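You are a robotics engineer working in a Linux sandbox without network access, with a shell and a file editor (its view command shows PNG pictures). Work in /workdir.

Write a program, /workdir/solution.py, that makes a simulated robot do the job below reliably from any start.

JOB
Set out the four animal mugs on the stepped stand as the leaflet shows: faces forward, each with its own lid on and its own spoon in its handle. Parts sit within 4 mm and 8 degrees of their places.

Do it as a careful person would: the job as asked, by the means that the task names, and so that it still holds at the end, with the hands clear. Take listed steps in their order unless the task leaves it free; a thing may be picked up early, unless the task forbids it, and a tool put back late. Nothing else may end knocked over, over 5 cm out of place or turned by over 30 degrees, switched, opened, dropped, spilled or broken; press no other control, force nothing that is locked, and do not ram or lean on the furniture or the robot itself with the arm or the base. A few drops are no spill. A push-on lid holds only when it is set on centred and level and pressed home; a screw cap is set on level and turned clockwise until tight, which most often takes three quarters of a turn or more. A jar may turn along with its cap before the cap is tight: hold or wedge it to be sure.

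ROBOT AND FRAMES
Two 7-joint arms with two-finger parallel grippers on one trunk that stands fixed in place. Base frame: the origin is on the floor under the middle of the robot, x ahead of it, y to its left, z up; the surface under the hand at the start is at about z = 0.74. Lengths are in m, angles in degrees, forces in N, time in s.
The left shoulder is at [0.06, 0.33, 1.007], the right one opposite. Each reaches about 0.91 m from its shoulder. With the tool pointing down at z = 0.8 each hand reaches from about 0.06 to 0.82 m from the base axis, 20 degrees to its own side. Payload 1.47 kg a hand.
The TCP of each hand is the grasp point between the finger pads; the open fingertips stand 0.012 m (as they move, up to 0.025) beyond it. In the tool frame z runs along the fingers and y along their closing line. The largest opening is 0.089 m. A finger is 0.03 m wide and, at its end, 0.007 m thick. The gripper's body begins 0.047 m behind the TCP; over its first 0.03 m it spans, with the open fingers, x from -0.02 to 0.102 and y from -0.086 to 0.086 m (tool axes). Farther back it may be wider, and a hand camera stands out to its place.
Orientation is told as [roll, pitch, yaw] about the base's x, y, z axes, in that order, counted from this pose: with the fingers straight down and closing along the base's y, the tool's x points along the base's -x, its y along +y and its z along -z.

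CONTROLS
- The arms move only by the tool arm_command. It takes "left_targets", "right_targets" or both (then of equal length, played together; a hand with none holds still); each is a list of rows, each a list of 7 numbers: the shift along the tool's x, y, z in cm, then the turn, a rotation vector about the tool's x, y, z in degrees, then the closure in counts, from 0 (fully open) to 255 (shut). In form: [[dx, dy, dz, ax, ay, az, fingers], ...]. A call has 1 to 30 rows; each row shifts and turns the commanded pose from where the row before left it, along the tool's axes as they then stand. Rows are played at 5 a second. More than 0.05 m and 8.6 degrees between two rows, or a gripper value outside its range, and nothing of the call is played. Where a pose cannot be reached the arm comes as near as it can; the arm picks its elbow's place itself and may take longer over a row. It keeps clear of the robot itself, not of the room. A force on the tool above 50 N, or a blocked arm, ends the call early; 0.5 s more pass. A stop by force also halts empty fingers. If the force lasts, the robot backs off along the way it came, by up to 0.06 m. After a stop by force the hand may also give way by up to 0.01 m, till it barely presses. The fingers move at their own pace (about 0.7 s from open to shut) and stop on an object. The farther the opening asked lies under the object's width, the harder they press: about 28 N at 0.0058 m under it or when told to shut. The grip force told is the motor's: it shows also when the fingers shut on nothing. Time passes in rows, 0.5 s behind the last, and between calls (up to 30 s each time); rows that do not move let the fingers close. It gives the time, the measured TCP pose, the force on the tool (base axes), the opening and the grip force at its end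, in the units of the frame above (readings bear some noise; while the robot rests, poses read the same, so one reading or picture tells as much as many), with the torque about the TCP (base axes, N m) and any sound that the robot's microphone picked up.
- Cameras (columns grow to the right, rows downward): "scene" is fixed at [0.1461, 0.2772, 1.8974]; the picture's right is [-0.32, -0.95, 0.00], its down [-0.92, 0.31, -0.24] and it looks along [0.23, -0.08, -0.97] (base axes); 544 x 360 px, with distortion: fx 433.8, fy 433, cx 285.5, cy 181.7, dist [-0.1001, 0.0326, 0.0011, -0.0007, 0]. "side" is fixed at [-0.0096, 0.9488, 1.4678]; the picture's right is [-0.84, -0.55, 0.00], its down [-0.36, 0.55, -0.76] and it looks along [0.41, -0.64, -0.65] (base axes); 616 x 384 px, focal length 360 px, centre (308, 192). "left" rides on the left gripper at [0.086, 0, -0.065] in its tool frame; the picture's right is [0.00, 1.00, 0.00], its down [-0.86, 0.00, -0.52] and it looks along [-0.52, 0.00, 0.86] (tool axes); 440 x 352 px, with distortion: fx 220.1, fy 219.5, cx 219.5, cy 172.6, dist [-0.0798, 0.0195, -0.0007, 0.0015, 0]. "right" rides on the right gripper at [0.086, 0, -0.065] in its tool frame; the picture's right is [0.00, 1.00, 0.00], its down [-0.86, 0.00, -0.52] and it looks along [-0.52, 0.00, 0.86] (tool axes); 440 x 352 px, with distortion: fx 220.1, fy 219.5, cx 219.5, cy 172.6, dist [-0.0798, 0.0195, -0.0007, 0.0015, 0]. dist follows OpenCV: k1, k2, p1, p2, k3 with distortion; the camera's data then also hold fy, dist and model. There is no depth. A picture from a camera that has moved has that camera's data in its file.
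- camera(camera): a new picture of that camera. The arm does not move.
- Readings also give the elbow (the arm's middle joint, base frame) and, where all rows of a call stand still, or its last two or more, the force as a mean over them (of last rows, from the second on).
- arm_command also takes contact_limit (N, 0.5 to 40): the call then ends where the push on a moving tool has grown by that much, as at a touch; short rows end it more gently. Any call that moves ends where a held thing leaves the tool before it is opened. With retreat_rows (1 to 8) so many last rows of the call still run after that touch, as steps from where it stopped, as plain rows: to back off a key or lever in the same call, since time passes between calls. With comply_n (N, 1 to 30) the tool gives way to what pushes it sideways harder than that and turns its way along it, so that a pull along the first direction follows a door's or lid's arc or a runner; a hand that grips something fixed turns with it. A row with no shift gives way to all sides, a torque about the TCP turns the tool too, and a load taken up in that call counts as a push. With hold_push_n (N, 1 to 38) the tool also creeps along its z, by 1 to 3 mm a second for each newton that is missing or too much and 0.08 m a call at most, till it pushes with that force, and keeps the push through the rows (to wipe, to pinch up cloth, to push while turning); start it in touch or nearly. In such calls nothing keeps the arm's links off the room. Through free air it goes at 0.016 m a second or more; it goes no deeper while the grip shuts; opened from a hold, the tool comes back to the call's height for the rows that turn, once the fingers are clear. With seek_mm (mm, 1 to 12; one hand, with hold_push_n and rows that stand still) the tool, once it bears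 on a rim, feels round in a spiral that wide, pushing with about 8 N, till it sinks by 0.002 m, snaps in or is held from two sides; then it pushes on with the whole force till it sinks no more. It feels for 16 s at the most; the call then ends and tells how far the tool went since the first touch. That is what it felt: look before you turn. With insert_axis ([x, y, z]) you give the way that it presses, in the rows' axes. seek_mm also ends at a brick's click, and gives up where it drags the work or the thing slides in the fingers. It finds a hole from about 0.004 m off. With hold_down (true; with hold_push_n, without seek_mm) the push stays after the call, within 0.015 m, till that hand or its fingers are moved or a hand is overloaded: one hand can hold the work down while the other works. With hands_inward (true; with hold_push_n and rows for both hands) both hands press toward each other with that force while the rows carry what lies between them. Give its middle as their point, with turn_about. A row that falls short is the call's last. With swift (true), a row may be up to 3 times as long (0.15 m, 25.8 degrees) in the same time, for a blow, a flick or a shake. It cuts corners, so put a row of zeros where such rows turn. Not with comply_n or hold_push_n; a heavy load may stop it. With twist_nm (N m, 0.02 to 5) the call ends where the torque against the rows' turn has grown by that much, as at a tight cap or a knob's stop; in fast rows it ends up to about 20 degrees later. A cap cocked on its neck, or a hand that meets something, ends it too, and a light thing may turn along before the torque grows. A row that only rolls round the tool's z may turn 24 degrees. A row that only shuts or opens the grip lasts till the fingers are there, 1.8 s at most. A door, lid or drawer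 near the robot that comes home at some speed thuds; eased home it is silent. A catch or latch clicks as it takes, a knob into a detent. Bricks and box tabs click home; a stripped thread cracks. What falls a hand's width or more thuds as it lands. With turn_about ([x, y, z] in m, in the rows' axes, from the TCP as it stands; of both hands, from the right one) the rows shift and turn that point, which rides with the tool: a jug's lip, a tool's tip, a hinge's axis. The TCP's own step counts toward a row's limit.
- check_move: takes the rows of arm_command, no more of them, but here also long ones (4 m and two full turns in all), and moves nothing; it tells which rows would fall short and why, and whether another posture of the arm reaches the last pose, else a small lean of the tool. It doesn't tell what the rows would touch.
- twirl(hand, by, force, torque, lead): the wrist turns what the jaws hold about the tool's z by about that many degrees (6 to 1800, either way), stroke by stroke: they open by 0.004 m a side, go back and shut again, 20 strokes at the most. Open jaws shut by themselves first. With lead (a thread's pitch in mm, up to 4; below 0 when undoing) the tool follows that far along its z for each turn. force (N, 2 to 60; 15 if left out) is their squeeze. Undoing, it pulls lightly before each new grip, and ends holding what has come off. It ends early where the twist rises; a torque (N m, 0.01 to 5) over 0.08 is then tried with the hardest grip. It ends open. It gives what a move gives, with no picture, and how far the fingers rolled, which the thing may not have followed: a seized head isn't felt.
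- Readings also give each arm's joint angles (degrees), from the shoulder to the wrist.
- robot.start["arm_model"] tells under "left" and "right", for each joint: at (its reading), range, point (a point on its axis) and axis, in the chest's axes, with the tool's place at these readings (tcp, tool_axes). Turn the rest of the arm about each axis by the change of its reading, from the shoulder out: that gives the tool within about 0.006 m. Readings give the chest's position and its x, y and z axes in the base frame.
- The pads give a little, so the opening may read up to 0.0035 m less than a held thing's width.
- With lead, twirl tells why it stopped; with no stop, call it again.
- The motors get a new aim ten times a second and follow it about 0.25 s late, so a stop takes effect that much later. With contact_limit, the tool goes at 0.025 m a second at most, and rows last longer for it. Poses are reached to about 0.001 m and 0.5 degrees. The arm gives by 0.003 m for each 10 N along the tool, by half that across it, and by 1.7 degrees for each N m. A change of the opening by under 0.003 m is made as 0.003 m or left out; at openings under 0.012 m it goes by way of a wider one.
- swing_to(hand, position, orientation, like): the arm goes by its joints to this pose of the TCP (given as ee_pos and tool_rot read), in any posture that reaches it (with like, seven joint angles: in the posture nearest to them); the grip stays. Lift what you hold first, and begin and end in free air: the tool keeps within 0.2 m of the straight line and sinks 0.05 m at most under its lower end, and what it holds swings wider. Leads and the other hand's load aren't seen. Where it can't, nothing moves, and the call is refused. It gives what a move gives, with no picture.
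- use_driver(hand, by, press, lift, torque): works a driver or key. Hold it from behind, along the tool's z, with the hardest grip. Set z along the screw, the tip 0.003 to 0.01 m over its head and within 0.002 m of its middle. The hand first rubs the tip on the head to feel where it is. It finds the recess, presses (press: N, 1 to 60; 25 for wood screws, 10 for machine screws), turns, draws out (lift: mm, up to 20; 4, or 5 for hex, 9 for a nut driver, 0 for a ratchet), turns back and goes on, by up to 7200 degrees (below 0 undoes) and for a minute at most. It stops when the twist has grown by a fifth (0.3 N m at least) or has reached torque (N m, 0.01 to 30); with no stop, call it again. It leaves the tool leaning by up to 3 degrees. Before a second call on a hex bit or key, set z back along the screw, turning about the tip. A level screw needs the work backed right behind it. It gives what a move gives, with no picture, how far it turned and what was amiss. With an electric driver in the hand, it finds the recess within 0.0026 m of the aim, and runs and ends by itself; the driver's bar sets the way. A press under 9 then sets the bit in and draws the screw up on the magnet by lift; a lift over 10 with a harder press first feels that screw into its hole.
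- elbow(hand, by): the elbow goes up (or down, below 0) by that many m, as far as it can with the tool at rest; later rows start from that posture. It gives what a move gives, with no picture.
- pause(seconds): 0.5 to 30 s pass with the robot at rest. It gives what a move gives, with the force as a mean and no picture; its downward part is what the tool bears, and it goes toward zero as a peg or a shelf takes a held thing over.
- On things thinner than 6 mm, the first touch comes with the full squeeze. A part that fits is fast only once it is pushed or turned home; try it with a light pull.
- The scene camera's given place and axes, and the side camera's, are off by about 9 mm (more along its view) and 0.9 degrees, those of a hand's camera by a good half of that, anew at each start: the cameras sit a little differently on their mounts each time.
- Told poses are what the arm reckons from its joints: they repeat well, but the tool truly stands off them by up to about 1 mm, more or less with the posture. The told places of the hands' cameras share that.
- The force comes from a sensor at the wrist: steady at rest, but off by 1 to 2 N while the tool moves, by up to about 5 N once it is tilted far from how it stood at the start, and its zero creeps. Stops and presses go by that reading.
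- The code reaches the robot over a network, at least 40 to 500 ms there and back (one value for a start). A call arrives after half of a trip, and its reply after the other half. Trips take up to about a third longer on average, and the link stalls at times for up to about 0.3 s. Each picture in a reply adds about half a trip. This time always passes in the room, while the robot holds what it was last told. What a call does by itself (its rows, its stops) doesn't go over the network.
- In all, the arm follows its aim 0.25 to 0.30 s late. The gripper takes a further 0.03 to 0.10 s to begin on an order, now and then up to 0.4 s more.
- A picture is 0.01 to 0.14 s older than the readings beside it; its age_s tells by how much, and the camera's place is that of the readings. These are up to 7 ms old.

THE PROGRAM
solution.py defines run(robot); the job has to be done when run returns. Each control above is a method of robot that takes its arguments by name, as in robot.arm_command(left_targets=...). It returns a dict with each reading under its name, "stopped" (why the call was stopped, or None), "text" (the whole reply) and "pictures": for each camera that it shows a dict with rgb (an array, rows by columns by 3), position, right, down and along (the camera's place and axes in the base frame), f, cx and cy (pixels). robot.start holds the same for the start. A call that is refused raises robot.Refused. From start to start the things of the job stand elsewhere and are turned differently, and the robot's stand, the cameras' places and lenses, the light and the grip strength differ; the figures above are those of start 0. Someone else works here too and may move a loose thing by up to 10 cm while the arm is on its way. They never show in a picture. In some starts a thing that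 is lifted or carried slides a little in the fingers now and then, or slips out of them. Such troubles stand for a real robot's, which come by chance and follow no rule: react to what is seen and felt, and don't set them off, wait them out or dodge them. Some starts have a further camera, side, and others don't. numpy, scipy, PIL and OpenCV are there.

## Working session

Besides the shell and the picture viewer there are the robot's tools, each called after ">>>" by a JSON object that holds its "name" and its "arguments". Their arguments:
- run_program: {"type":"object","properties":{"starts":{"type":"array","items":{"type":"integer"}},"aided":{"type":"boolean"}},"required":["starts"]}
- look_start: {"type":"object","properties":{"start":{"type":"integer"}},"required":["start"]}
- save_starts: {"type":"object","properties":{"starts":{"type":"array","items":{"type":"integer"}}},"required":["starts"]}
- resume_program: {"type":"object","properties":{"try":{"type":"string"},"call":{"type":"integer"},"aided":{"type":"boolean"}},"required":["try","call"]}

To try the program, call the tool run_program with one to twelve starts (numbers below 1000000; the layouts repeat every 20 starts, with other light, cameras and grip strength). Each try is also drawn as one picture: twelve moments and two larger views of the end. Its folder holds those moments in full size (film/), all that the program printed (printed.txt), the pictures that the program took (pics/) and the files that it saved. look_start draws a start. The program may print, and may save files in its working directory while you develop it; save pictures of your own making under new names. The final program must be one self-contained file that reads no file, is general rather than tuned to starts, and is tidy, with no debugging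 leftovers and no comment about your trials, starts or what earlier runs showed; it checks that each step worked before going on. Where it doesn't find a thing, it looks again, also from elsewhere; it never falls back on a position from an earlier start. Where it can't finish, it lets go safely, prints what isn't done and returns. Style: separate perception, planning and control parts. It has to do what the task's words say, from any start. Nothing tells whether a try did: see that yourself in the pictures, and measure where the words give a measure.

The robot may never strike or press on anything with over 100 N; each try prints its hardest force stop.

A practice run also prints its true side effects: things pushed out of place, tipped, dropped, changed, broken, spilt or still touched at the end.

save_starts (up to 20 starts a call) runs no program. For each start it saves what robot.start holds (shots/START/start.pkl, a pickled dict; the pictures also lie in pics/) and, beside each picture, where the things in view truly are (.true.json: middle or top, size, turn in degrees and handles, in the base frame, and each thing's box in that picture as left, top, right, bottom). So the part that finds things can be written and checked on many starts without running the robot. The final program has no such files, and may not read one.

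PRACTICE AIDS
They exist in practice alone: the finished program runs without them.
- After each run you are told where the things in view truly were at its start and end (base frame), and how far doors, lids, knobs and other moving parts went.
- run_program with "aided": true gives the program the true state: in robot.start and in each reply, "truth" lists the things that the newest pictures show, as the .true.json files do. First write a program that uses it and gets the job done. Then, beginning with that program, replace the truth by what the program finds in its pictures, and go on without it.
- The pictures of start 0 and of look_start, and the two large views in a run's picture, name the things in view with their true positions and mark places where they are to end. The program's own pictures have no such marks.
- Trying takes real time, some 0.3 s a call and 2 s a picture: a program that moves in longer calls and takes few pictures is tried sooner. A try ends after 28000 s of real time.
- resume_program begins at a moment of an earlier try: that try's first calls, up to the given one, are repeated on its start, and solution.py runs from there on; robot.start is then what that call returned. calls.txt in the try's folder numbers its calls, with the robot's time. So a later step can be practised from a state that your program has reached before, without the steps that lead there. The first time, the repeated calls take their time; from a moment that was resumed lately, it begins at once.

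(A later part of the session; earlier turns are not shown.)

```bash
cd /workdir && sed -n 380,730p src/b_perception.py
```

```text
    if kind == "leaflet":
        half, slope = LEAFLET_SIZE[0] / 2, np.tan(LEAFLET_LEAN)
        return ([("pale", 0.25, strip((-half, half), (slope * z,) * 2, z)) for z in (0.006, 0.04, 0.1, 0.16)]
                + [("pale", -0.8, strip((-half, half), (-0.025, -0.008), 0))]
                + [("pale", -0.4, strip(span, (0, 0.02), 0.015))
                   for span in ((-half - 0.03, -half - 0.008), (half + 0.008, half + 0.03))])
    label = 0.1  # the carton's label
    return ([("pale", 0.34, strip((-label, label), (0, 0), z)) for z in (0.02, 0.04, 0.06)]
            + [("pale", -0.7, strip((-label, label), (0.01, 0.05), CARTON_SIZE[2])),
               ("pale", -0.5, strip((-label, label), (-0.03, -0.01), 0))]
            + [("pale", -0.3, strip((x, x + 0.016), (0, 0), 0.04)) for x in (-0.13, 0.114)])


class Chart:
    """A plan of the table, or of the part around a spot, on which the views' tints are laid level by level."""
    CELL = 0.004
    REACH = (0.1, -0.6), (1.1, 1.0)  # the corners of the area in front of the robot

    def __init__(self, views, around=None, masked=()):
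        low, high = self.REACH if around is None else (around - 0.22, around + 0.22)
        self.views, self.low = views, np.array(low)
        self.size = tuple(int(n) for n in (np.array(high) - low) / self.CELL)
        self.spots = self.low + self.CELL * np.indices(self.size).T
        self.weights = [view.legible * ~view.silhouette(masked, 2) for view in views]
        self.layers = {}

    def layer(self, tint, height):
        if (tint, height) not in self.layers:
            cells = np.array([[self.CELL, 0, self.low[0]], [0, self.CELL, self.low[1]], [0, 0, 1]])
            total = 0
            for view, weight in zip(self.views, self.weights):
                homography = view.level(height) @ cells
                ahead = np.indices(self.size).T @ homography[2, :2] + homography[2, 2] > 0.03
                total += ahead[..., None] * cv2.warpPerspective(np.dstack([view.tints[tint] * weight, weight]), homography,
                                                                self.size, flags=cv2.INTER_LINEAR | cv2.WARP_INVERSE_MAP)
            self.layers[tint, height] = total[..., 0] / np.maximum(total[..., 1], 0.5)
        return self.layers[tint, height]

    def gather(self, layer, points, yaw):
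        """For each spot, the layer's mean over the points as they lie around that spot."""
        cells = np.round(carry(turn(z=yaw), points)[:, :2] / self.CELL).astype(int)
        half = np.abs(cells).max()
        kernel = np.zeros((2 * half + 1,) * 2, np.float32)
        np.add.at(kernel, (half + cells[:, 1], half + cells[:, 0]), 1 / len(cells))
        return cv2.filter2D(layer, -1, kernel, borderType=cv2.BORDER_CONSTANT)

    def scores(self, template, yaws, level=TABLE):
        """How well a template matches, for each yaw and spot."""
        return np.array([sum(weight * self.gather(self.layer(tint, level + points[0, 2]), points, yaw)
                             for tint, weight, points in template) for yaw in yaws])

    def peaks(self, scores, yaws, count, level=TABLE, allowed=None):
        """The best few poses, well apart from each other, with their scores."""
        best, found = scores.max(0), []
        if allowed is not None:
            best[~allowed] = -np.inf
        for _ in range(count):
            row, column = np.unravel_index(best.argmax(), best.shape)
            if best[row, column] > 0:
                spot = self.spots[row, column]
                found.append((best[row, column], upright(*spot, level, yaws[scores[:, row, column].argmax()])))
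                best[np.linalg.norm(self.spots - spot, axis=2) < 0.03] = -np.inf
        return found


# --- Which side of a lid is its front ----------------------------------------

# The marks on the front of the ears: how far they stand out, their half width and half height,
# and how they differ from the glaze in the logarithms of red, green and blue.
MARKS = {"frog": (0.0052, 0.003, 0.004, (0, -1.6, 0)), "bunny": (0.004, 0.003, 0.004, (0, 1.4, 1.4)),
         "fox": (0.0045, 0.003, 0.004, (0, 0, 1.0)), "koala": (0.0061, 0.001, 0.003, (2.0, 2.0, 2.0))}
UNSEEN_MARKS = 0.55  # between a front's strength and a back's


def mark_strengths(view, lid, others):
    """How clearly each ear in sight bears a mark on the side that is turned to the camera; 1 is clear."""
    depth, width, height, contrast = MARKS[lid.animal]
    side = np.sign(carry(inverse(lid.pose), view.pose[:3, 3])[1])
    middle, flanks = grid((-0.3, 0.3), [0], (-0.4, 0, 0.4)), grid((-1.6, 1.6), [0], (-0.4, 0, 0.4))
    patches = grid(np.linspace(-0.0008, 0.0008, 5), [0], (-0.001, 0, 0.001))[:, None] + np.vstack(
        [middle, flanks]) * (width, 0, height)
    strengths = []
    for x in (-0.0284, 0.0284):
        points = carry(lid.pose, (patches + (x, side * depth, 0.022)).reshape(-1, 3))
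        pixels = view.project(points).reshape(len(patches), -1, 2)
        if sample(view.free, pixels).min() > 0.99 and not hidden_by(
                [t for t in others if t is not lid], points, view.pose[:3, 3], -0.001).any():
            shade = np.log(sample(view.rgb, pixels) + 4) @ contrast
            strengths.append((shade[:, :6].mean(1) - shade[:, 6:].mean(1)).max())
    return strengths


# --- Keeping the world up to date --------------------------------------------

def glaze_share(views, part, others):
    """The share of the part's visible surface that has its own tint."""
    own = seen = 0
    for view in views:
        eye = view.pose[:3, 3]
        ahead = [t for t in others if t is not part and (t.kind, part.kind) != ("stand", "mug")
                 and np.linalg.norm(t.pose[:3, 3] - eye) < np.linalg.norm(part.pose[:3, 3] - eye) + 0.02]
        hollow = [carry(inverse(view.pose) @ part.pose, circle(0, 0, MUG_HEIGHT, MUG_BORE, 24))] * (part.kind == "mug")
        weights = view.legible * (view.silhouette([part]) & ~view.silhouette(ahead) & ~view.cover(hollow))
        own, seen = own + (weights * view.tints[part.animal]).sum(), seen + weights.sum()
    return (own + 10) / (seen + 20)


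def best_views(views, thing, count):
    """The views that show most of the thing."""
    sizes = [len(outline(view, thing)[0]) for view in views]
    return [views[i] for i in np.argsort(sizes)[::-1][:count] if sizes[i] > 10]


class Perception:
    """Finds and measures the things of a world in views."""
    FACING_ROBOT = np.arange(-134, -45, 2) * DEG
    LEAST_MATCH = {"mug": 0.33, "lid": 0.28, "spoon": 0.12, "lying spoon": 0.25, "stand": 0.4, "block": 0.21}

    def __init__(self, world):
        self.world = world
        self.cameras = {"left": Camera(), "right": Camera()}
        self.table = None  # its outline

    def match(self, views, thing, span=0.0):
        """How well the pictures' edges bear the thing out, within a span of its pose: 0 by chance, 1 at best."""
        offsets = grid(spread(span, 0.001), spread(span, 0.001), [0])
        return edge_scores(views, thing, self.world.known(), offsets).max()

    def shows(self, views, thing):
        """Whether the thing, or a mug or lid on it, is seen where it is believed to be."""
        if thing.kind == "spoon":
            return any(self.match([view], thing, 0.003) > self.LEAST_MATCH["spoon"]
                       and glaze_share([view], thing, self.world.known()) > 0.25 for view in views)
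        return self.match(views, thing, 0.003) > self.LEAST_MATCH[thing.kind] or any(
            self.shows(views, rider) for rider in self.world.riders(thing) if rider.kind != "spoon")

    def belies(self, view, thing):
        """Whether a view shows enough of a thing's place to tell that it is not there."""
        return len(outline(view, thing, self.world.known())[0]) > 40 and self.match([view], thing, 0.003) < 0.16

    def refine(self, views, thing, doubts, span, turns):
        """Fits a standing thing within a span of its believed pose, turned by one of the turns; gives its match."""
        views, others = best_views(views, thing, 5), self.world.known()
        if not views:
            return 0.0
        step = max(0.001, min(apart(view.pose, thing.pose)[0] / view.focal for view in views))
        offsets = grid(*(spread(min(span, 3 * doubt), step) for doubt in doubts[:2]), [0]) @ thing.pose[:3, :3].T
        if thing.kind == "lid":
            align(views, thing, others, offsets, [0])
            fit(views, {thing: UNTURNED}, others, reaches=(2,))
            offsets = np.zeros((1, 3))
        align(views, thing, others, offsets, turns if doubts[5] > DEG else [0])
        fit(views, {thing: doubts}, others)
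        return self.match(views, thing)

    def register(self, views, thing):
        """For a thing on display, shifts the display to where the views show the stand: their errors then cancel."""
        if self.world.on_display(thing):
            self.measure(views, self.world.stand, UNTURNED)

    def measure(self, views, thing, doubts=STANDING):
        """Corrects the pose of a standing thing; tells whether it is there."""
        self.register(views, thing)
        before = thing.pose
        self.refine(views, thing, doubts, 0.006, range(-12, 13, 3))
        found, after, thing.pose = self.shows(views, thing), thing.pose, before
        if found:
            self.world.move(thing, after)
        return found

    def measure_mouth(self, view, mug):
        """Corrects the place of a mug by its handle's mouth, which a lid does not hide."""
        self.register([view], mug)
        mouth = Thing("mouth", mug.animal, mug.pose)
        fit([view], {mouth: UNTURNED}, self.world.known([mug]), reaches=(3, 2, 1.5, 1.5))
        self.world.move(mug, mouth.pose)

    def measure_nudge(self, views, mug, spoon):
        """Corrects the pose of a mug that a spoon may have turned or shifted on its way in."""
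        self.register(views, mug)
        handle, others = Thing("filled handle", mug.animal, mug.pose), self.world.known([mug, spoon])
        align(views, handle, others, spread(0.004, 0.001)[:, None] * mug.pose[:3, 0], range(-8, 9))
        fit(views, {handle: NUDGED}, others)
        self.world.move(mug, handle.pose)

    def recognise(self, views, thing):
        """Whether the thing is still there; one that stands bare and free is measured too."""
        if thing.kind in ("spoon", "stand") or (thing.kind == "mug" and self.world.riders(thing)):
            return self.shows(views, thing)
        return self.measure(views, thing)

    def measure_held(self, view, part, tool):
        """Corrects the pose of a held part, which may have slid between the pads."""
        before, others = part.pose, self.world.known()
        pivot = carry(inverse(part.pose), tool[:3, 3])
        if "spoon" in part.kind:
            doubts = HELD_EDGE_ON if part.kind == "spoon" else HELD
            fit([view], {part: doubts}, others, reaches=(4, 3, 2, 1.5), pivot=pivot)
        else:
            offsets = grid(spread(0.005, 0.001), spread(0.001, 0.001), spread(0.016, 0.001)) @ tool[:3, :3].T
            align([view], part, others, offsets, range(-9, 10, 3))
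            fit([view], {part: HELD}, others, reaches=(5, 4, 3, 2, 1.5), pivot=pivot)
        if self.match([view], part) < self.LEAST_MATCH[part.kind]:
            part.pose = before

    def choose(self, views, thing, peaks, span=0.01, least=0.3):
        """Gives the thing the pose, out of those that its tints suggest, that fits best; if any does."""
        found, turns = [(least, None)], range(0, 180, 4) if thing.kind == "lid" else range(-12, 13, 2)
        peaks = sorted(peaks, key=lambda peak: -peak[0])[:6]
        for score, thing.pose in peaks:
            if score > 0.6 * peaks[0][0]:
                match = self.refine(views, thing, STANDING, span, turns)
                if match > 0.6 * self.LEAST_MATCH.get(thing.kind, 0):
                    found.append((np.sqrt(match * min(score, 1)), thing.pose))
        thing.pose = max(found, key=lambda pair: pair[0])[1]
        return thing.pose is not None

    def on_table(self, chart, margin):
        mask = np.zeros(chart.spots.shape[:2], np.uint8)
        cv2.fillConvexPoly(mask, ((self.table - chart.low) / chart.CELL).round().astype(np.int32), 1)
        return cv2.distanceTransform(mask, cv2.DIST_L2, 3) * chart.CELL > margin

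    def room(self, chart, thing, level):
        """The spots within the arms' reach where a thing could rest at a level without being inside another."""
        points, others = np.insert(chart.spots, 2, level, axis=2)[:, :, None], self.world.known([thing])
        near = np.linalg.norm(points[..., :2] - self.world.shoulders[:, :2], axis=3).min(2) < ARM_REACH
        borne = self.on_table(chart, 0.01) if level == TABLE else clearance(points, others, table=False) < 0.003
        return near & borne & (clearance(points + 0.03 * UP, others, table=False) > 0.022)

    def find_table(self, views):
        chart = Chart(views)
        wood = cv2.morphologyEx((chart.layer("wood", TABLE) > 0.5).astype(np.uint8), cv2.MORPH_OPEN, np.ones((3, 3)))
        joined = cv2.morphologyEx(wood, cv2.MORPH_CLOSE, np.ones((9, 9)))
        count, labels, sizes, _ = cv2.connectedComponentsWithStats(joined)
        if count < 2:
            raise Setback("the table is not in sight")
        top = chart.spots[labels == 1 + np.argmax(sizes[1:, cv2.CC_STAT_AREA])]
        self.table = cv2.boxPoints(cv2.minAreaRect(top.astype(np.float32)))

    def find_stand(self, views):
        """Finds the stand, and by it roughly how cameras sit that are not calibrated yet."""
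        stand, chart, yaws = self.world.stand, Chart(views), np.arange(0, 360, 4) * DEG
        cameras = [camera for camera in self.cameras.values() if not camera.calibrated]
        for _, stand.pose in chart.peaks(chart.scores(template_of("stand", None), yaws), yaws, 1,
                                         allowed=self.on_table(chart, 0.08)):
            fit(views, {stand: STANDING}, cameras=cameras, reaches=(10, 8, 6, 4, 3, 2))
            if self.match(views, stand) < 0.25:
                stand.pose = None
                for camera in cameras:
                    camera.mount = np.eye(4)

    def find_backdrop(self, views, thing):
        """Finds the leaflet or the carton, which the hands have to keep clear of."""
        chart = Chart(views, masked=self.world.known())
        scores = chart.scores(template_of(thing.kind, None), self.FACING_ROBOT)
        self.choose(views, thing, chart.peaks(scores, self.FACING_ROBOT, 2, allowed=self.on_table(chart, 0.06)))

    def find_part(self, views, part, spot=None):
        """Finds an upright mug or lid, anywhere or around a spot. A lid may be on its mug."""
        mug, lid = (self.world.part(kind, part.animal) for kind in ("mug", "lid"))
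        chart = Chart(views, spot)
        rests = [(level, self.room(chart, part, level)) for level in (TABLE, TABLE + LOW_STEP, TABLE + HIGH_STEP)]
        if part is lid and mug.pose is not None:
            rests.append((mug.pose[2, 3] + LID_SEAT, np.linalg.norm(chart.spots - mug.pose[:2, 3], axis=2) < 0.008))
        elif part is lid and spot is not None:
            rests += [(level + LID_SEAT, room) for level, room in rests]
        template, yaws = template_of(part.kind, part.animal), np.arange(0, 1 if part is lid else 360, 10) * DEG
        peaks = [peak for level, room in rests if room.any()
                 for peak in chart.peaks(chart.scores(template, yaws, level), yaws, 4, level, room)]
        if part is mug and lid.pose is not None and lid.pose[2, 3] > TABLE + HIGH_STEP + 0.001:
            peaks = [(1.0, lid.pose @ shift(z=-LID_SEAT) @ turn(z=yaw)) for yaw in (0, np.pi)]
        self.choose(views, part, peaks)

    def find_spoons(self, views):
        """Finds the block by its row of spoons, and which spoon stands where in it."""
        block, spoons = self.world.block, [t for t in self.world.missing() if t.kind == "spoon"]
        chart = Chart(views, masked=self.world.known([block]))
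        singles = [chart.scores(template_of("spoon", p.animal), [0], TABLE + SOCKET_FLOOR)[0] for p in spoons]
        sockets = grid(SOCKETS, [0], [0])

        def seating(pose):
            """For a block at a pose: each spoon, the socket that suits it best, and how well."""
            cells = (carry(pose, sockets)[None, :, :2] - chart.low) / chart.CELL
            fits = np.array([sample(cv2.dilate(single, np.ones((3, 3))), cells)[0] for single in singles]).clip(0)
            return [(spoons[i], SOCKETS[j], fits[i, j]) for i, j in zip(*linear_sum_assignment(-np.sqrt(fits)))]

        if block.pose is None:
            any_spoon = np.sqrt(np.max(singles, axis=0).clip(0))
            scores = np.array([chart.gather(any_spoon, sockets, yaw) for yaw in self.FACING_ROBOT])
            peaks = [(np.mean([np.sqrt(seat[2]) for seat in seating(pose)]) ** 2, pose) for _, pose in chart.peaks(
                scores, self.FACING_ROBOT, 12, allowed=self.room(chart, block, TABLE))]
            if not self.choose(views, block, peaks, span=0.006, least=0.2):
                return
        for spoon, socket, score in seating(block.pose):
            spoon.pose = block.pose @ shift(socket, 0, SOCKET_FLOOR) @ turn(x=SPOON_LEAN)
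            if score < 0.12 or not self.shows(views, spoon):
                spoon.pose = None

    def find_in_handles(self, views, spoon):
        for spoon.pose in self.world.empty_handles():
            if self.match(views, spoon, 0.002) > 2 * self.LEAST_MATCH["spoon"] and self.shows(views, spoon):
                return
        spoon.pose = None

    def find_fallen_spoons(self, views, spot=None):
        """Finds missing spoons that lie flat on the table, anywhere or around a spot."""
        yaws = np.arange(0, 360, 10) * DEG
        for spoon in [thing for thing in self.world.missing() if thing.kind == "lying spoon"]:
            chart = Chart(views, spot, masked=self.world.known())
            scores = chart.scores(template_of(spoon.kind, spoon.animal), yaws)
            self.choose(views, spoon, chart.peaks(scores, yaws, 4, allowed=self.on_table(chart, 0.01)), least=0.4)

    def find_missing(self, views, spot=None):
        """Looks in the views for whatever has no known place, anywhere or around a spot."""
        world = self.world
        if self.table is None:
            self.find_table(views)
        if world.stand.pose is None:
            self.find_stand(views)
        for thing in (world.leaflet, world.carton):
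            if thing.pose is None:
                self.find_backdrop(views, thing)
        for kind, animal in itertools.product(("lid", "mug"), ("frog", "bunny", "fox", "koala")):
            if world.part(kind, animal).pose is None:
                self.find_part(views, world.part(kind, animal), spot)
        for thing in world.missing():
            if thing.kind == "spoon" and world.block.pose is not None:
                self.find_in_handles(views, thing)
        if any(thing.kind == "spoon" for thing in world.missing()):
            self.find_spoons(views)

    def calibrate(self, views):
        """Fits the cameras' mounts together with the things that have clear edges, and drops what does not fit."""
        world = self.world
        things = [t for t in world.known() if t.kind in ("stand", "mug", "lid")]
        fit(views, {t: STANDING for t in things}, world.known(), list(self.cameras.values()),
            reaches=(5, 3, 2, 1.5, 1.5))
        for camera in self.cameras.values():
            camera.calibrated = True
        for thing in things:
            if thing.animal and not self.shows(best_views(views, thing, 5), thing):
                thing.pose = None
        if world.block.pose is not None:
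            self.measure(views, world.block)
```

```bash
cd /workdir && cat src/c_planning.py src/d_control.py
```

```text
# =============================================================================
# Planning
# =============================================================================

class Arm:
    """Kinematics of one arm, solved with the upper arm's roll held at zero."""

    def __init__(self, model, chest):
        self.zero = np.radians(model["at"])
        self.limits = np.radians(model["range"]) + np.array([6, -6]) * DEG
        self.limits[3, 0] = 32 * DEG  # the elbow stays bent, so that short moves stay precise
        self.points = np.array(model["point"]) + chest
        self.axes = unit(np.array(model["axis"], float))
        self.cross = np.array([np.cross(np.eye(3), axis) for axis in self.axes])
        self.tool = shift(*(np.array(model["tcp"]) + chest))
        self.tool[:3, :3] = Rotation.from_matrix(np.array(model["tool_axes"]).T).as_matrix()
        self.shoulder = self.points[0]
        self.sense = np.sign(self.axes[0, 2])

    def forward(self, joints):
        """Tool poses, and each joint's point and axis, for rows of joint angles."""
        moved = np.tile(np.eye(4), (len(joints), 1, 1))
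        points, axes = [], []
        for j, (point, axis, cross) in enumerate(zip(self.points, self.axes, self.cross)):
            points.append(carry(moved, point))
            axes.append(moved[:, :3, :3] @ axis)
            angle = (joints[:, j] - self.zero[j])[:, None, None]
            step = np.tile(np.eye(4), (len(joints), 1, 1))
            step[:, :3, :3] += np.sin(angle) * cross + (1 - np.cos(angle)) * (cross @ cross)
            step[:, :3, 3] = point - step[:, :3, :3] @ point
            moved = moved @ step
        return moved @ self.tool, np.stack(points, 1), np.stack(axes, 1)

    def solve(self, poses, seed=None):
        """Joint angles for a stack of tool poses, and which of them are within reach."""
        joints = np.zeros((len(poses), 7))
        if seed is None:
            wrist = carry(poses, np.array([0, 0, -0.247])) - self.shoulder
            bearing = np.arctan2(wrist[:, 1], wrist[:, 0])
            yaw = np.arctan2(-poses[:, 0, 1], poses[:, 1, 1])
            joints[:] = 0, 0.2, 0, 1.9, 0, 1.1, 0
            joints[:, 0] = self.sense * bearing
            joints[:, 6] = self.sense * wrap(np.pi - yaw + bearing)
        else:
            joints[:] = seed
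        miss = np.ones(len(poses))
        busy = np.arange(len(poses))
        for _ in range(25):
            tool, points, axes = self.forward(joints[busy])
            error = np.c_[poses[busy, :3, 3] - tool[:, :3, 3],
                          0.3 * rotvec_of(poses[busy] @ inverse(tool))]
            miss[busy] = np.linalg.norm(error, axis=1)
            rates = np.concatenate([np.cross(axes, tool[:, None, :3, 3] - points), 0.3 * axes], 2)
            rates[:, 2] = 0
            normal = rates.transpose(0, 2, 1) @ rates + 1e-4 * np.eye(6)
            step = (rates @ np.linalg.solve(normal, error[..., None]))[..., 0]
            joints[busy] += step / np.maximum(1, np.abs(step).max(1, keepdims=True) / 0.4)
            busy = busy[miss[busy] > 1e-4]
            if not len(busy):
                break
        if seed is None:
            joints[:, 6] = wrap(joints[:, 6])
        return joints, (miss < 5e-4) & self.allows(joints)

    def allows(self, joints):
        within = ((joints > self.limits[:, 0]) & (joints < self.limits[:, 1])).all(1)
        unfolded = (joints[:, 3] < 166 * DEG) & (joints[:, 5] > 8 * DEG) & (np.abs(joints[:, 4]) < 95 * DEG)
        return within & unfolded


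def hand_points(opening):
    """Points on the hand in the tool frame: the fingers and the bulk behind them."""
    fingers = [finger_points(opening, side) for side in (-1, 1)]
    palm = grid((-0.03, 0, 0.03), (-0.04, -0.02, 0, 0.02, 0.04), (-0.06,))
    camera = grid((0.045, 0.064, 0.083, 0.102), (-0.024, -0.008, 0.008, 0.024), (-0.047, -0.09))
    wrist = [circle(0, 0, z, 0.055, 10) for z in (-0.09, -0.12, -0.16, -0.2, -0.25)]
    return np.vstack([*fingers, palm, camera, *wrist])


def solid_points(kind):
    """Points on the outside of a part, in its frame."""
    points = []
    for frame, half, rounding in SOLIDS[kind]:
        around = circle(0, 0, 0, 1, 16 if half[0] > 0.02 else 8)
        around[:, :2] = np.sign(np.round(around[:, :2], 6)) * (half[:2] - rounding) + around[:, :2] * rounding
        levels = np.linspace(-half[2], half[2], 2 + int(half[2] / 0.012))
        points += [carry(frame, around + z * UP) for z in levels]
    return np.vstack(points)


@dataclass(frozen=True)
class Handling:
    """How a kind of part is handled."""
    width: float  # between the pads
    opening: float  # of the fingers on the way in and out
    draw: float  # straight way up that frees the fingers from it, or it from its holder
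    insert: float  # straight way down into its seat
    stand_off: float  # above the grasp, where the hand looks before it goes in
    hover: float  # above the goal, where it looks before it sets the part down


HANDLING = {"mug": Handling(0.073, WIDE_OPEN, 0.04, 0.012, 0.08, 0.03),
            "lid": Handling(0.017, 0.040, 0.03, 0.014, 0.07, 0.045),
            "spoon": Handling(0.0063, 0.028, 0.038, 0.057, 0.06, 0.078),
            "lying spoon": Handling(0.0063, 0.031, 0.055, 0.038, 0.08, 0.05)}


@dataclass(eq=False)
class Grasp:
    tool: np.ndarray  # the tool's pose in the part's frame
    cost: float


def grasps_of(kind):
    """The ways to take a part: a spot on it is brought to a spot on the pads. The angles are in degrees."""
    def grasp(spot, yaw, lean, pad, cost):
        tool = shift(*spot) @ turn(z=yaw * DEG) @ turn(y=lean * DEG) @ FINGERS_DOWN @ shift(*-np.array(pad))
        return Grasp(tool, cost + abs(lean) / 12)

    tip = tip_reach(HANDLING[kind].width)
    leans = (0, -12, 12, -24, 24, -36, 36)
    if kind == "mug":
        return [grasp(0.060 * UP, yaw + side, lean, (0, 0, 0), 0.5 * (side == 0) + abs(yaw) / 60)
                for yaw in range(-50, 51, 10) for side in (180, 0) for lean in leans]
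    if kind == "lid":
        return [grasp(0.030 * UP, yaw + side, lean, (lean / 6000, 0, tip - 0.008), abs(yaw) / 12)
                for yaw in (0, -12, 12) for side in (180, 0) for lean in leans]
    if kind == "spoon":
        hiding = 6  # from this lean on, the fingers hide ever more of the stem from the camera
        return [grasp(0.095 * UP, side, lean, (0, 0, tip - 0.012), 0.3 * (side == 180) + max(0, lean / hiding - 1))
                for side in (180, 0) for lean in leans + (-6, 6, -18, 18, -30, 30, -44, 44)]
    # A lying spoon is taken by its stem. To stand it up, the hand leans, and grips with the pads' lowest corners.
    return [grasp((0, y, 0.0033), 90 * side, lean * side, (-0.0135 * side * (lean > 0), 0, tip - 0.0018), -lean / 12)
            for side in (1, -1) for y, lean in ((0, 0), (-0.02, 0), (-0.04, 0), (0.01, 24), (0.01, 36), (0.01, 45))]


@dataclass
class Transfer:
    side: str
    grasp: Grasp
    goal: np.ndarray
    cost: float


def look_pose(target, yaw, elevation, distance, pitch=0.0):
    """The tool pose whose camera sees the target along yaw and down by elevation; pitch lifts the fingers."""
    camera = turn(z=yaw) @ turn(y=elevation + CAMERA_TILT - 90 * DEG) @ FINGERS_DOWN @ CAMERA_ON_TOOL
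    camera[:3, 3] = target
    return camera @ shift(z=-distance) @ turn(x=-pitch) @ inverse(CAMERA_ON_TOOL)


def tool_pose(x, y, z, yaw, lean=0):
    """A tool pose with the fingers down or leaning toward the camera; the angles are in degrees."""
    return upright(x, y, z, yaw * DEG) @ turn(y=lean * DEG) @ FINGERS_DOWN


# Where each hand waits while the other works, and from where it overlooks the table, high above all on it.
PARKING = {"left": tool_pose(0.22, 0.68, 1.13, 200), "right": tool_pose(0.22, -0.66, 1.13, 150)}
OVERVIEWS = {
    "right": [tool_pose(0.30, -0.08, 1.18, 0, 3), tool_pose(0.42, 0.05, 1.18, -90, 6),
              tool_pose(0.55, -0.22, 1.2, 180, 26), tool_pose(0.50, 0.02, 1.2, 180, 26)],
    "left": [tool_pose(0.30, 0.26, 1.18, 20, 3), tool_pose(0.30, 0.58, 1.18, 5, 3),
             tool_pose(0.55, 0.64, 1.2, 180, 26), tool_pose(0.55, 0.40, 1.2, 180, 26),
             tool_pose(0.50, 0.15, 1.2, 180, 26), tool_pose(0.42, -0.05, 1.18, 130, 26)],
}


@dataclass
class Sight:
    """A wish for a view; see look_pose. `slack` is the play in yaw, and the subject does not count as in the way."""
    target: np.ndarray
    yaw: float
    elevation: float
    distance: float
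    pitch: float = 0.0
    slack: float = 40 * DEG
    subject: tuple = None


class Planner:
    TRAVEL_GAP = 0.022
    GRASP_GAP = 0.003

    def __init__(self, world, arms):
        self.world, self.arms = world, arms

    def rate(self, side, part, grasps, pose, rise):
        """What each grasp costs with the part at a pose and up to `rise` above it; inf if it is no good."""
        arm = self.arms[side]
        tools = pose @ np.array([g.tool for g in grasps])
        low, good = arm.solve(tools)
        high, reached = arm.solve(shift(z=rise) @ tools, low)
        good &= reached
        cost = np.full(len(grasps), np.inf)
        if good.any():
            handling, others = HANDLING[part.kind], self.world.known([part])
            gap, lowest = 1.0, 0.005 * (part.kind == "lying spoon")  # the fingers all but touch what it lies on
            for opening, heights in ((handling.opening, np.linspace(lowest, rise, 3)), (handling.width, (lowest,))):
                for z in heights:
                    gap = np.minimum(gap, clearance(carry(shift(z=z) @ tools[good], hand_points(opening)), others))
            stretch = np.maximum(0, 1 - np.minimum(low, high)[good, 3] / (62 * DEG))
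            wound = np.maximum(0, np.abs(low[good, 6]) / (150 * DEG) - 1)
            cramped = np.maximum(0, 1 - gap / 0.015)
            cost[good] = np.where(gap > self.GRASP_GAP, 6 * stretch + 15 * wound + 5 * cramped ** 2, np.inf)
        return cost

    def rate_pick(self, side, part, grasps, pose):
        return self.rate(side, part, grasps, pose, self.draw_of(part.kind, pose))

    def rate_place(self, side, part, grasps, pose):
        return self.rate(side, part, grasps, pose, max(HANDLING[part.kind].insert, HANDLING[part.kind].draw))

    @staticmethod
    def draw_of(kind, pose):
        """How far a part is lifted straight up; a spoon sits deeper in a handle than in the block."""
        seated = kind == "spoon" and pose[2, 3] > TABLE + LOW_STEP
        return HANDLING[kind].insert if seated else HANDLING[kind].draw

    def above(self, side, tool, least, wish):
        """A pose `wish` above the tool's; at the arm's limit, one that is lower or nearer the shoulder."""
        arm = self.arms[side]
        inward = unit((arm.shoulder - tool[:3, 3]) * (1, 1, 0))
        steps = grid(np.linspace(max(wish, least), least, 4), (0, 0.25, 0.5, -0.25))
        poses = np.array([shift(*(z * UP + k * (z - least) * inward)) @ tool for z, k in steps])
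        good = arm.solve(poses)[1]
        return poses[np.argmax(good)] if good.any() else poses[-1]

    def transfer(self, part, goals, handicaps):
        """The best way to bring a part to one of the goals, or else to a spot from where that can be done."""
        grasps = grasps_of(part.kind)
        own = np.array([g.cost for g in grasps])
        picks = {s: own + self.rate_pick(s, part, grasps, part.pose) for s in self.arms}
        places = {s: np.array([self.rate_place(s, part, grasps, goal) for goal in goals]) for s in self.arms}
        options = [Transfer(s, grasps[np.argmin(costs)], goal, costs.min() + handicaps[s])
                   for s in self.arms for goal, costs in zip(goals, picks[s] + places[s])]
        best = min(options, key=lambda option: option.cost)
        if not np.isfinite(best.cost):
            best = self.relay(part, grasps, picks, {s: own + places[s].min(0) for s in self.arms}) or best
        if not np.isfinite(best.cost):
            raise Setback(f"no way to bring the {part} to its place")
        return best

    def free_spots(self, part):
        """Spots where a part can wait: empty handles for a spoon, else room amid the things on the table."""
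        others = self.world.known([part])
        if part.kind == "spoon":
            return np.array([seat[:3, 3] for seat in self.world.empty_handles()]).reshape(-1, 3)
        corners = np.array([t.pose[:2, 3] for t in self.world.known() if t.kind != "arm base"], np.float32)
        outline = cv2.convexHull(corners)
        spots = grid(*(np.arange(lo, hi, 0.03) for lo, hi in zip(corners.min(0), corners.max(0))), [TABLE])
        spots = spots[[cv2.pointPolygonTest(outline, (float(x), float(y)), False) > 0 for x, y, _ in spots]]
        room = np.vstack([circle(0, 0, z, r, 12) for z in (0.012, 0.06) for r in (0.015, 0.045)])
        return spots[clearance(spots[:, None] + room, others, table=False) > 0.03]

    def relay(self, part, grasps, picks, places):
        """A transfer to a spot on the table from where one of the arms can finish."""
        spots = self.free_spots(part)
        options = []
        for first, second in itertools.product(self.arms, repeat=2):
            ins = [i for i in np.argsort(picks[first])[:4] if np.isfinite(picks[first][i])]
            outs = [i for i in np.argsort(places[second])[:4] if np.isfinite(places[second][i])]
            if not (ins and outs):
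                continue
            strain = sum(np.abs(np.linalg.norm((spots - self.arms[s].shoulder)[:, :2], axis=1) - 0.45)
                         for s in (first, second))
            easiest = spots[np.argsort(strain)[:12]]
            for spot, yaw in itertools.product(easiest[::1 + len(easiest) // 5], np.arange(6) * 60 * DEG):
                pose = upright(*spot, yaw)
                down = picks[first][ins] + self.rate_place(first, part, [grasps[i] for i in ins], pose)
                on = places[second][outs] + self.rate_pick(second, part, [grasps[i] for i in outs], pose)
                options.append(Transfer(first, grasps[ins[np.argmin(down)]], pose, down.min() + on.min()))
        return min(options, key=lambda option: option.cost, default=None)

    def viewpoints(self, sight, handicaps):
        """Arms and free poses with a clear sight of the target, the most like the wish first."""
        changes = grid(np.linspace(-sight.slack, sight.slack, 9), np.array([0, 10, 20, 30, -10]) * DEG,
                       (0, 0.04, 0.09, 0.15))
        poses = np.array([look_pose(sight.target, sight.yaw + a, sight.elevation + e, sight.distance + d, sight.pitch)
                          for a, e, d in changes])
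        good = clearance(carry(poses, hand_points(WIDE_OPEN)), self.world.known()) > 0.028
        costs = np.abs(changes) @ (1, 1.5, 6)
        if sight.subject is not None:
            eyes = (poses @ CAMERA_ON_TOOL)[:, None, None, :3, 3]
            ends = np.vstack([circle(*sight.target, 0.03, 6), sight.target])[:, None]
            lines = ends + (eyes - ends) * np.linspace(0.05, 0.8, 30)[:, None]
            blocked = (clearance(lines, self.world.known(sight.subject), table=False) < 0.002).mean(1)
            good &= blocked < 0.5
            costs += 4 * blocked
        options = [(costs[i] + handicap / 5, side, poses[i]) for side, handicap in handicaps.items()
                   for i in np.flatnonzero(good & self.arms[side].solve(poses)[1])]
        return [option[1:] for option in sorted(options, key=lambda option: option[0])]

    def route(self, side, start, joints, goal, points, without=(), stride=70 * DEG):
        """A low, clear way: straight up, swings by the joints of up to a stride each, straight down to the goal.

        Returns the tool poses at its corners, each with the joints that it is swung to
        or None for a straight move.
        """
        arm, things = self.arms[side], self.world.known(without)
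        goal_joints, reached = arm.solve(goal[None])
        if not reached[0]:
            raise Setback(f"the {side} arm cannot reach that pose")

        def gap_of(poses):
            return clearance(carry(poses, points), things).min()

        def exits(pose, seed):
            """Poses above a pose, to or from which a straight move is clear."""
            inward = unit((arm.shoulder - pose[:3, 3]) * (1, 1, 0))
            steps = grid((0, 0.02, 0.04, 0.06, 0.09, 0.12, 0.16, 0.2, 0.25, 0.3), (0, 0.3, -0.3))
            poses = np.array([shift(*(z * (UP + k * inward))) @ pose for z, k in steps])
            solved, good = arm.solve(poses, seed)
            least = min(gap_of(pose[None]) - 0.001, 0.012)
            found = {}
            for (z, _), via, angles in zip(steps[good], poses[good], solved[good]):
                if z not in found and gap_of(blend(pose, via, np.linspace(0, 1, 2 + int(z / 0.02)))) > least:
                    found[z] = z, via, angles
            return list(found.values()) or [(0.0, pose, seed)]

        def swing(a, b):
            count = 3 + int(np.abs((b - a) * (1, 1, 1, 1, 0.4, 0.4, 0.25)).max() / 0.035)
            return arm.forward(np.linspace(a, b, count))[0]

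        best = None
        pairs = itertools.product(exits(start, joints), exits(goal, goal_joints[0]))
        for out, into in sorted(pairs, key=lambda pair: pair[0][0] + pair[1][0]):
            gap = gap_of(swing(out[2], into[2]))
            if best is None or gap > best[0]:
                best = gap, [out, into]
            if gap > self.TRAVEL_GAP:
                break
        gap, (out, into) = best
        stops = [out[2], into[2]]
        if gap < self.TRAVEL_GAP:
            for lean, bend in ((-15, 115), (-35, 125)):
                between = (out[2] + into[2]) / 2
                between[1:6] = np.array([lean, 0, bend, 0, 180 + lean - bend]) * DEG
                detour = min(gap_of(swing(out[2], between)), gap_of(swing(between, into[2])))
                if detour > gap:
                    gap, stops = detour, [out[2], between, into[2]]
        if gap < 0.008:
            raise Setback(f"no clear way for the {side} hand")
        corners = [(out[1], None)] if out[0] else []
        for a, b in zip(stops, stops[1:]):
            legs = np.linspace(a, b, 2 + int(np.abs((b - a) * (1, 1, 1, 1, 0.5, 0.5, 0.5)).max() / stride))[1:]
            corners += zip(arm.forward(legs)[0], legs)
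        corners[-1] = into[1], into[2]
        return corners + ([(goal, None)] if into[0] else [])


# =============================================================================
# Control
# =============================================================================

class Hand:
    """One arm and its gripper. Rows continue from the commanded pose, so that is tracked."""

    def __init__(self, robot, side):
        self.robot, self.side = robot, side
        self.reply = robot.start
        self.aim = self.pose
        self.counts = 0
        self.parked = False

    def reading(self, name):
        return self.reply[f"{self.side}_{name}"]

    @property
    def pose(self):
        pose = shift(*self.reading("ee_pos"))
        pose[:3, :3] = Rotation.from_euler("xyz", self.reading("tool_rot"), degrees=True).as_matrix()
        return pose @ FINGERS_DOWN

    @property
    def joints(self):
        return np.radians(self.reading("joint angles"))

    @property
    def width(self):
        return self.reading("grip_width")

    @property
    def force(self):
        return np.array(self.reply.get(f"{self.side}_mean force", self.reading("wrist_force")))

    def call(self, control, **arguments):
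        try:
            self.reply = getattr(self.robot, control)(**arguments)
        except self.robot.Refused as refusal:
            raise Refusal(f"the {self.side} arm refused {control}: {refusal}") from None
        return self.reply["stopped"]

    def settle(self):
        self.call("pause", seconds=0.5)

    def rows_to(self, goal, stride):
        distance, angle = apart(self.aim, goal)
        count = int(max(distance / stride, angle / (8 * DEG))) + 1
        poses = blend(self.aim, goal, np.linspace(0, 1, count + 1))
        steps = inverse(poses[:-1]) @ poses[1:]
        return np.c_[100 * steps[:, :3, 3], np.degrees(rotvec_of(steps)), np.full(count, self.counts)].tolist()

    def slide(self, goal, stride=0.03, touch=None, rest=True):
        """Moves straight to a pose. With `touch` (N) it ends at a contact; tells whether it met one."""
        rows = self.rows_to(goal, stride) + [[0, 0, 0, 0, 0, 0, self.counts]] * (2 if rest else 0)
        limit = {"contact_limit": touch} if touch else {}
        self.parked = False
        for first in range(0, len(rows), 30):
            stopped = self.call("arm_command", **{f"{self.side}_targets": rows[first:first + 30]}, **limit)
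            if stopped:
                self.settle()
                self.aim = self.on_line(goal)
                if touch and "force" in stopped:
                    return True
                raise Setback(f"the {self.side} hand was stopped: {stopped}")
        self.arrive(goal)
        return False

    def on_line(self, goal):
        """Where the commanded pose lies after a stop: on its line, as far along as the tool got."""
        way = (goal - self.aim)[:3, 3]
        share = np.clip((self.pose - self.aim)[:3, 3] @ way / max(way @ way, 1e-9), 0, 1)
        aim = blend(self.aim, goal, [share])[0]
        distance, angle = apart(aim, self.pose)
        return aim if distance < 0.002 and angle < 1.5 * DEG else self.pose

    def arrive(self, goal):
        self.aim = goal
        distance, angle = apart(goal, self.pose)
        if distance > 0.008 or angle > 4 * DEG:
            self.settle()
            distance, angle = apart(goal, self.pose)
            if distance > 0.005 or angle > 3 * DEG:
                self.aim = self.pose
                raise Setback(f"the {self.side} hand fell short of its pose")

    def swing(self, goal, joints):
        orientation = Rotation.from_matrix((goal @ FINGERS_DOWN)[:3, :3]).as_euler("xyz", degrees=True)
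        self.parked = False
        stopped = self.call("swing_to", hand=self.side, position=goal[:3, 3].tolist(),
                            orientation=orientation.tolist(), like=np.degrees(joints).tolist())
        if stopped:
            self.settle()
            self.aim = self.pose
            raise Setback(f"the {self.side} hand was stopped: {stopped}")
        self.arrive(goal)

    def follow(self, corners):
        """Goes along a planned route and comes to rest."""
        for pose, joints in corners:
            if joints is None:
                self.slide(pose, stride=0.04, rest=False)
            else:
                self.swing(pose, joints)
        self.settle()

    def set_opening(self, opening):
        counts = int(round(255 * (1 - opening / WIDE_OPEN)))
        if counts != self.counts:
            self.counts = counts
            self.call("arm_command", **{f"{self.side}_targets": [[0, 0, 0, 0, 0, 0, counts]]})

    def picture(self):
        return self.robot.camera(camera=self.side)["pictures"][self.side]
```

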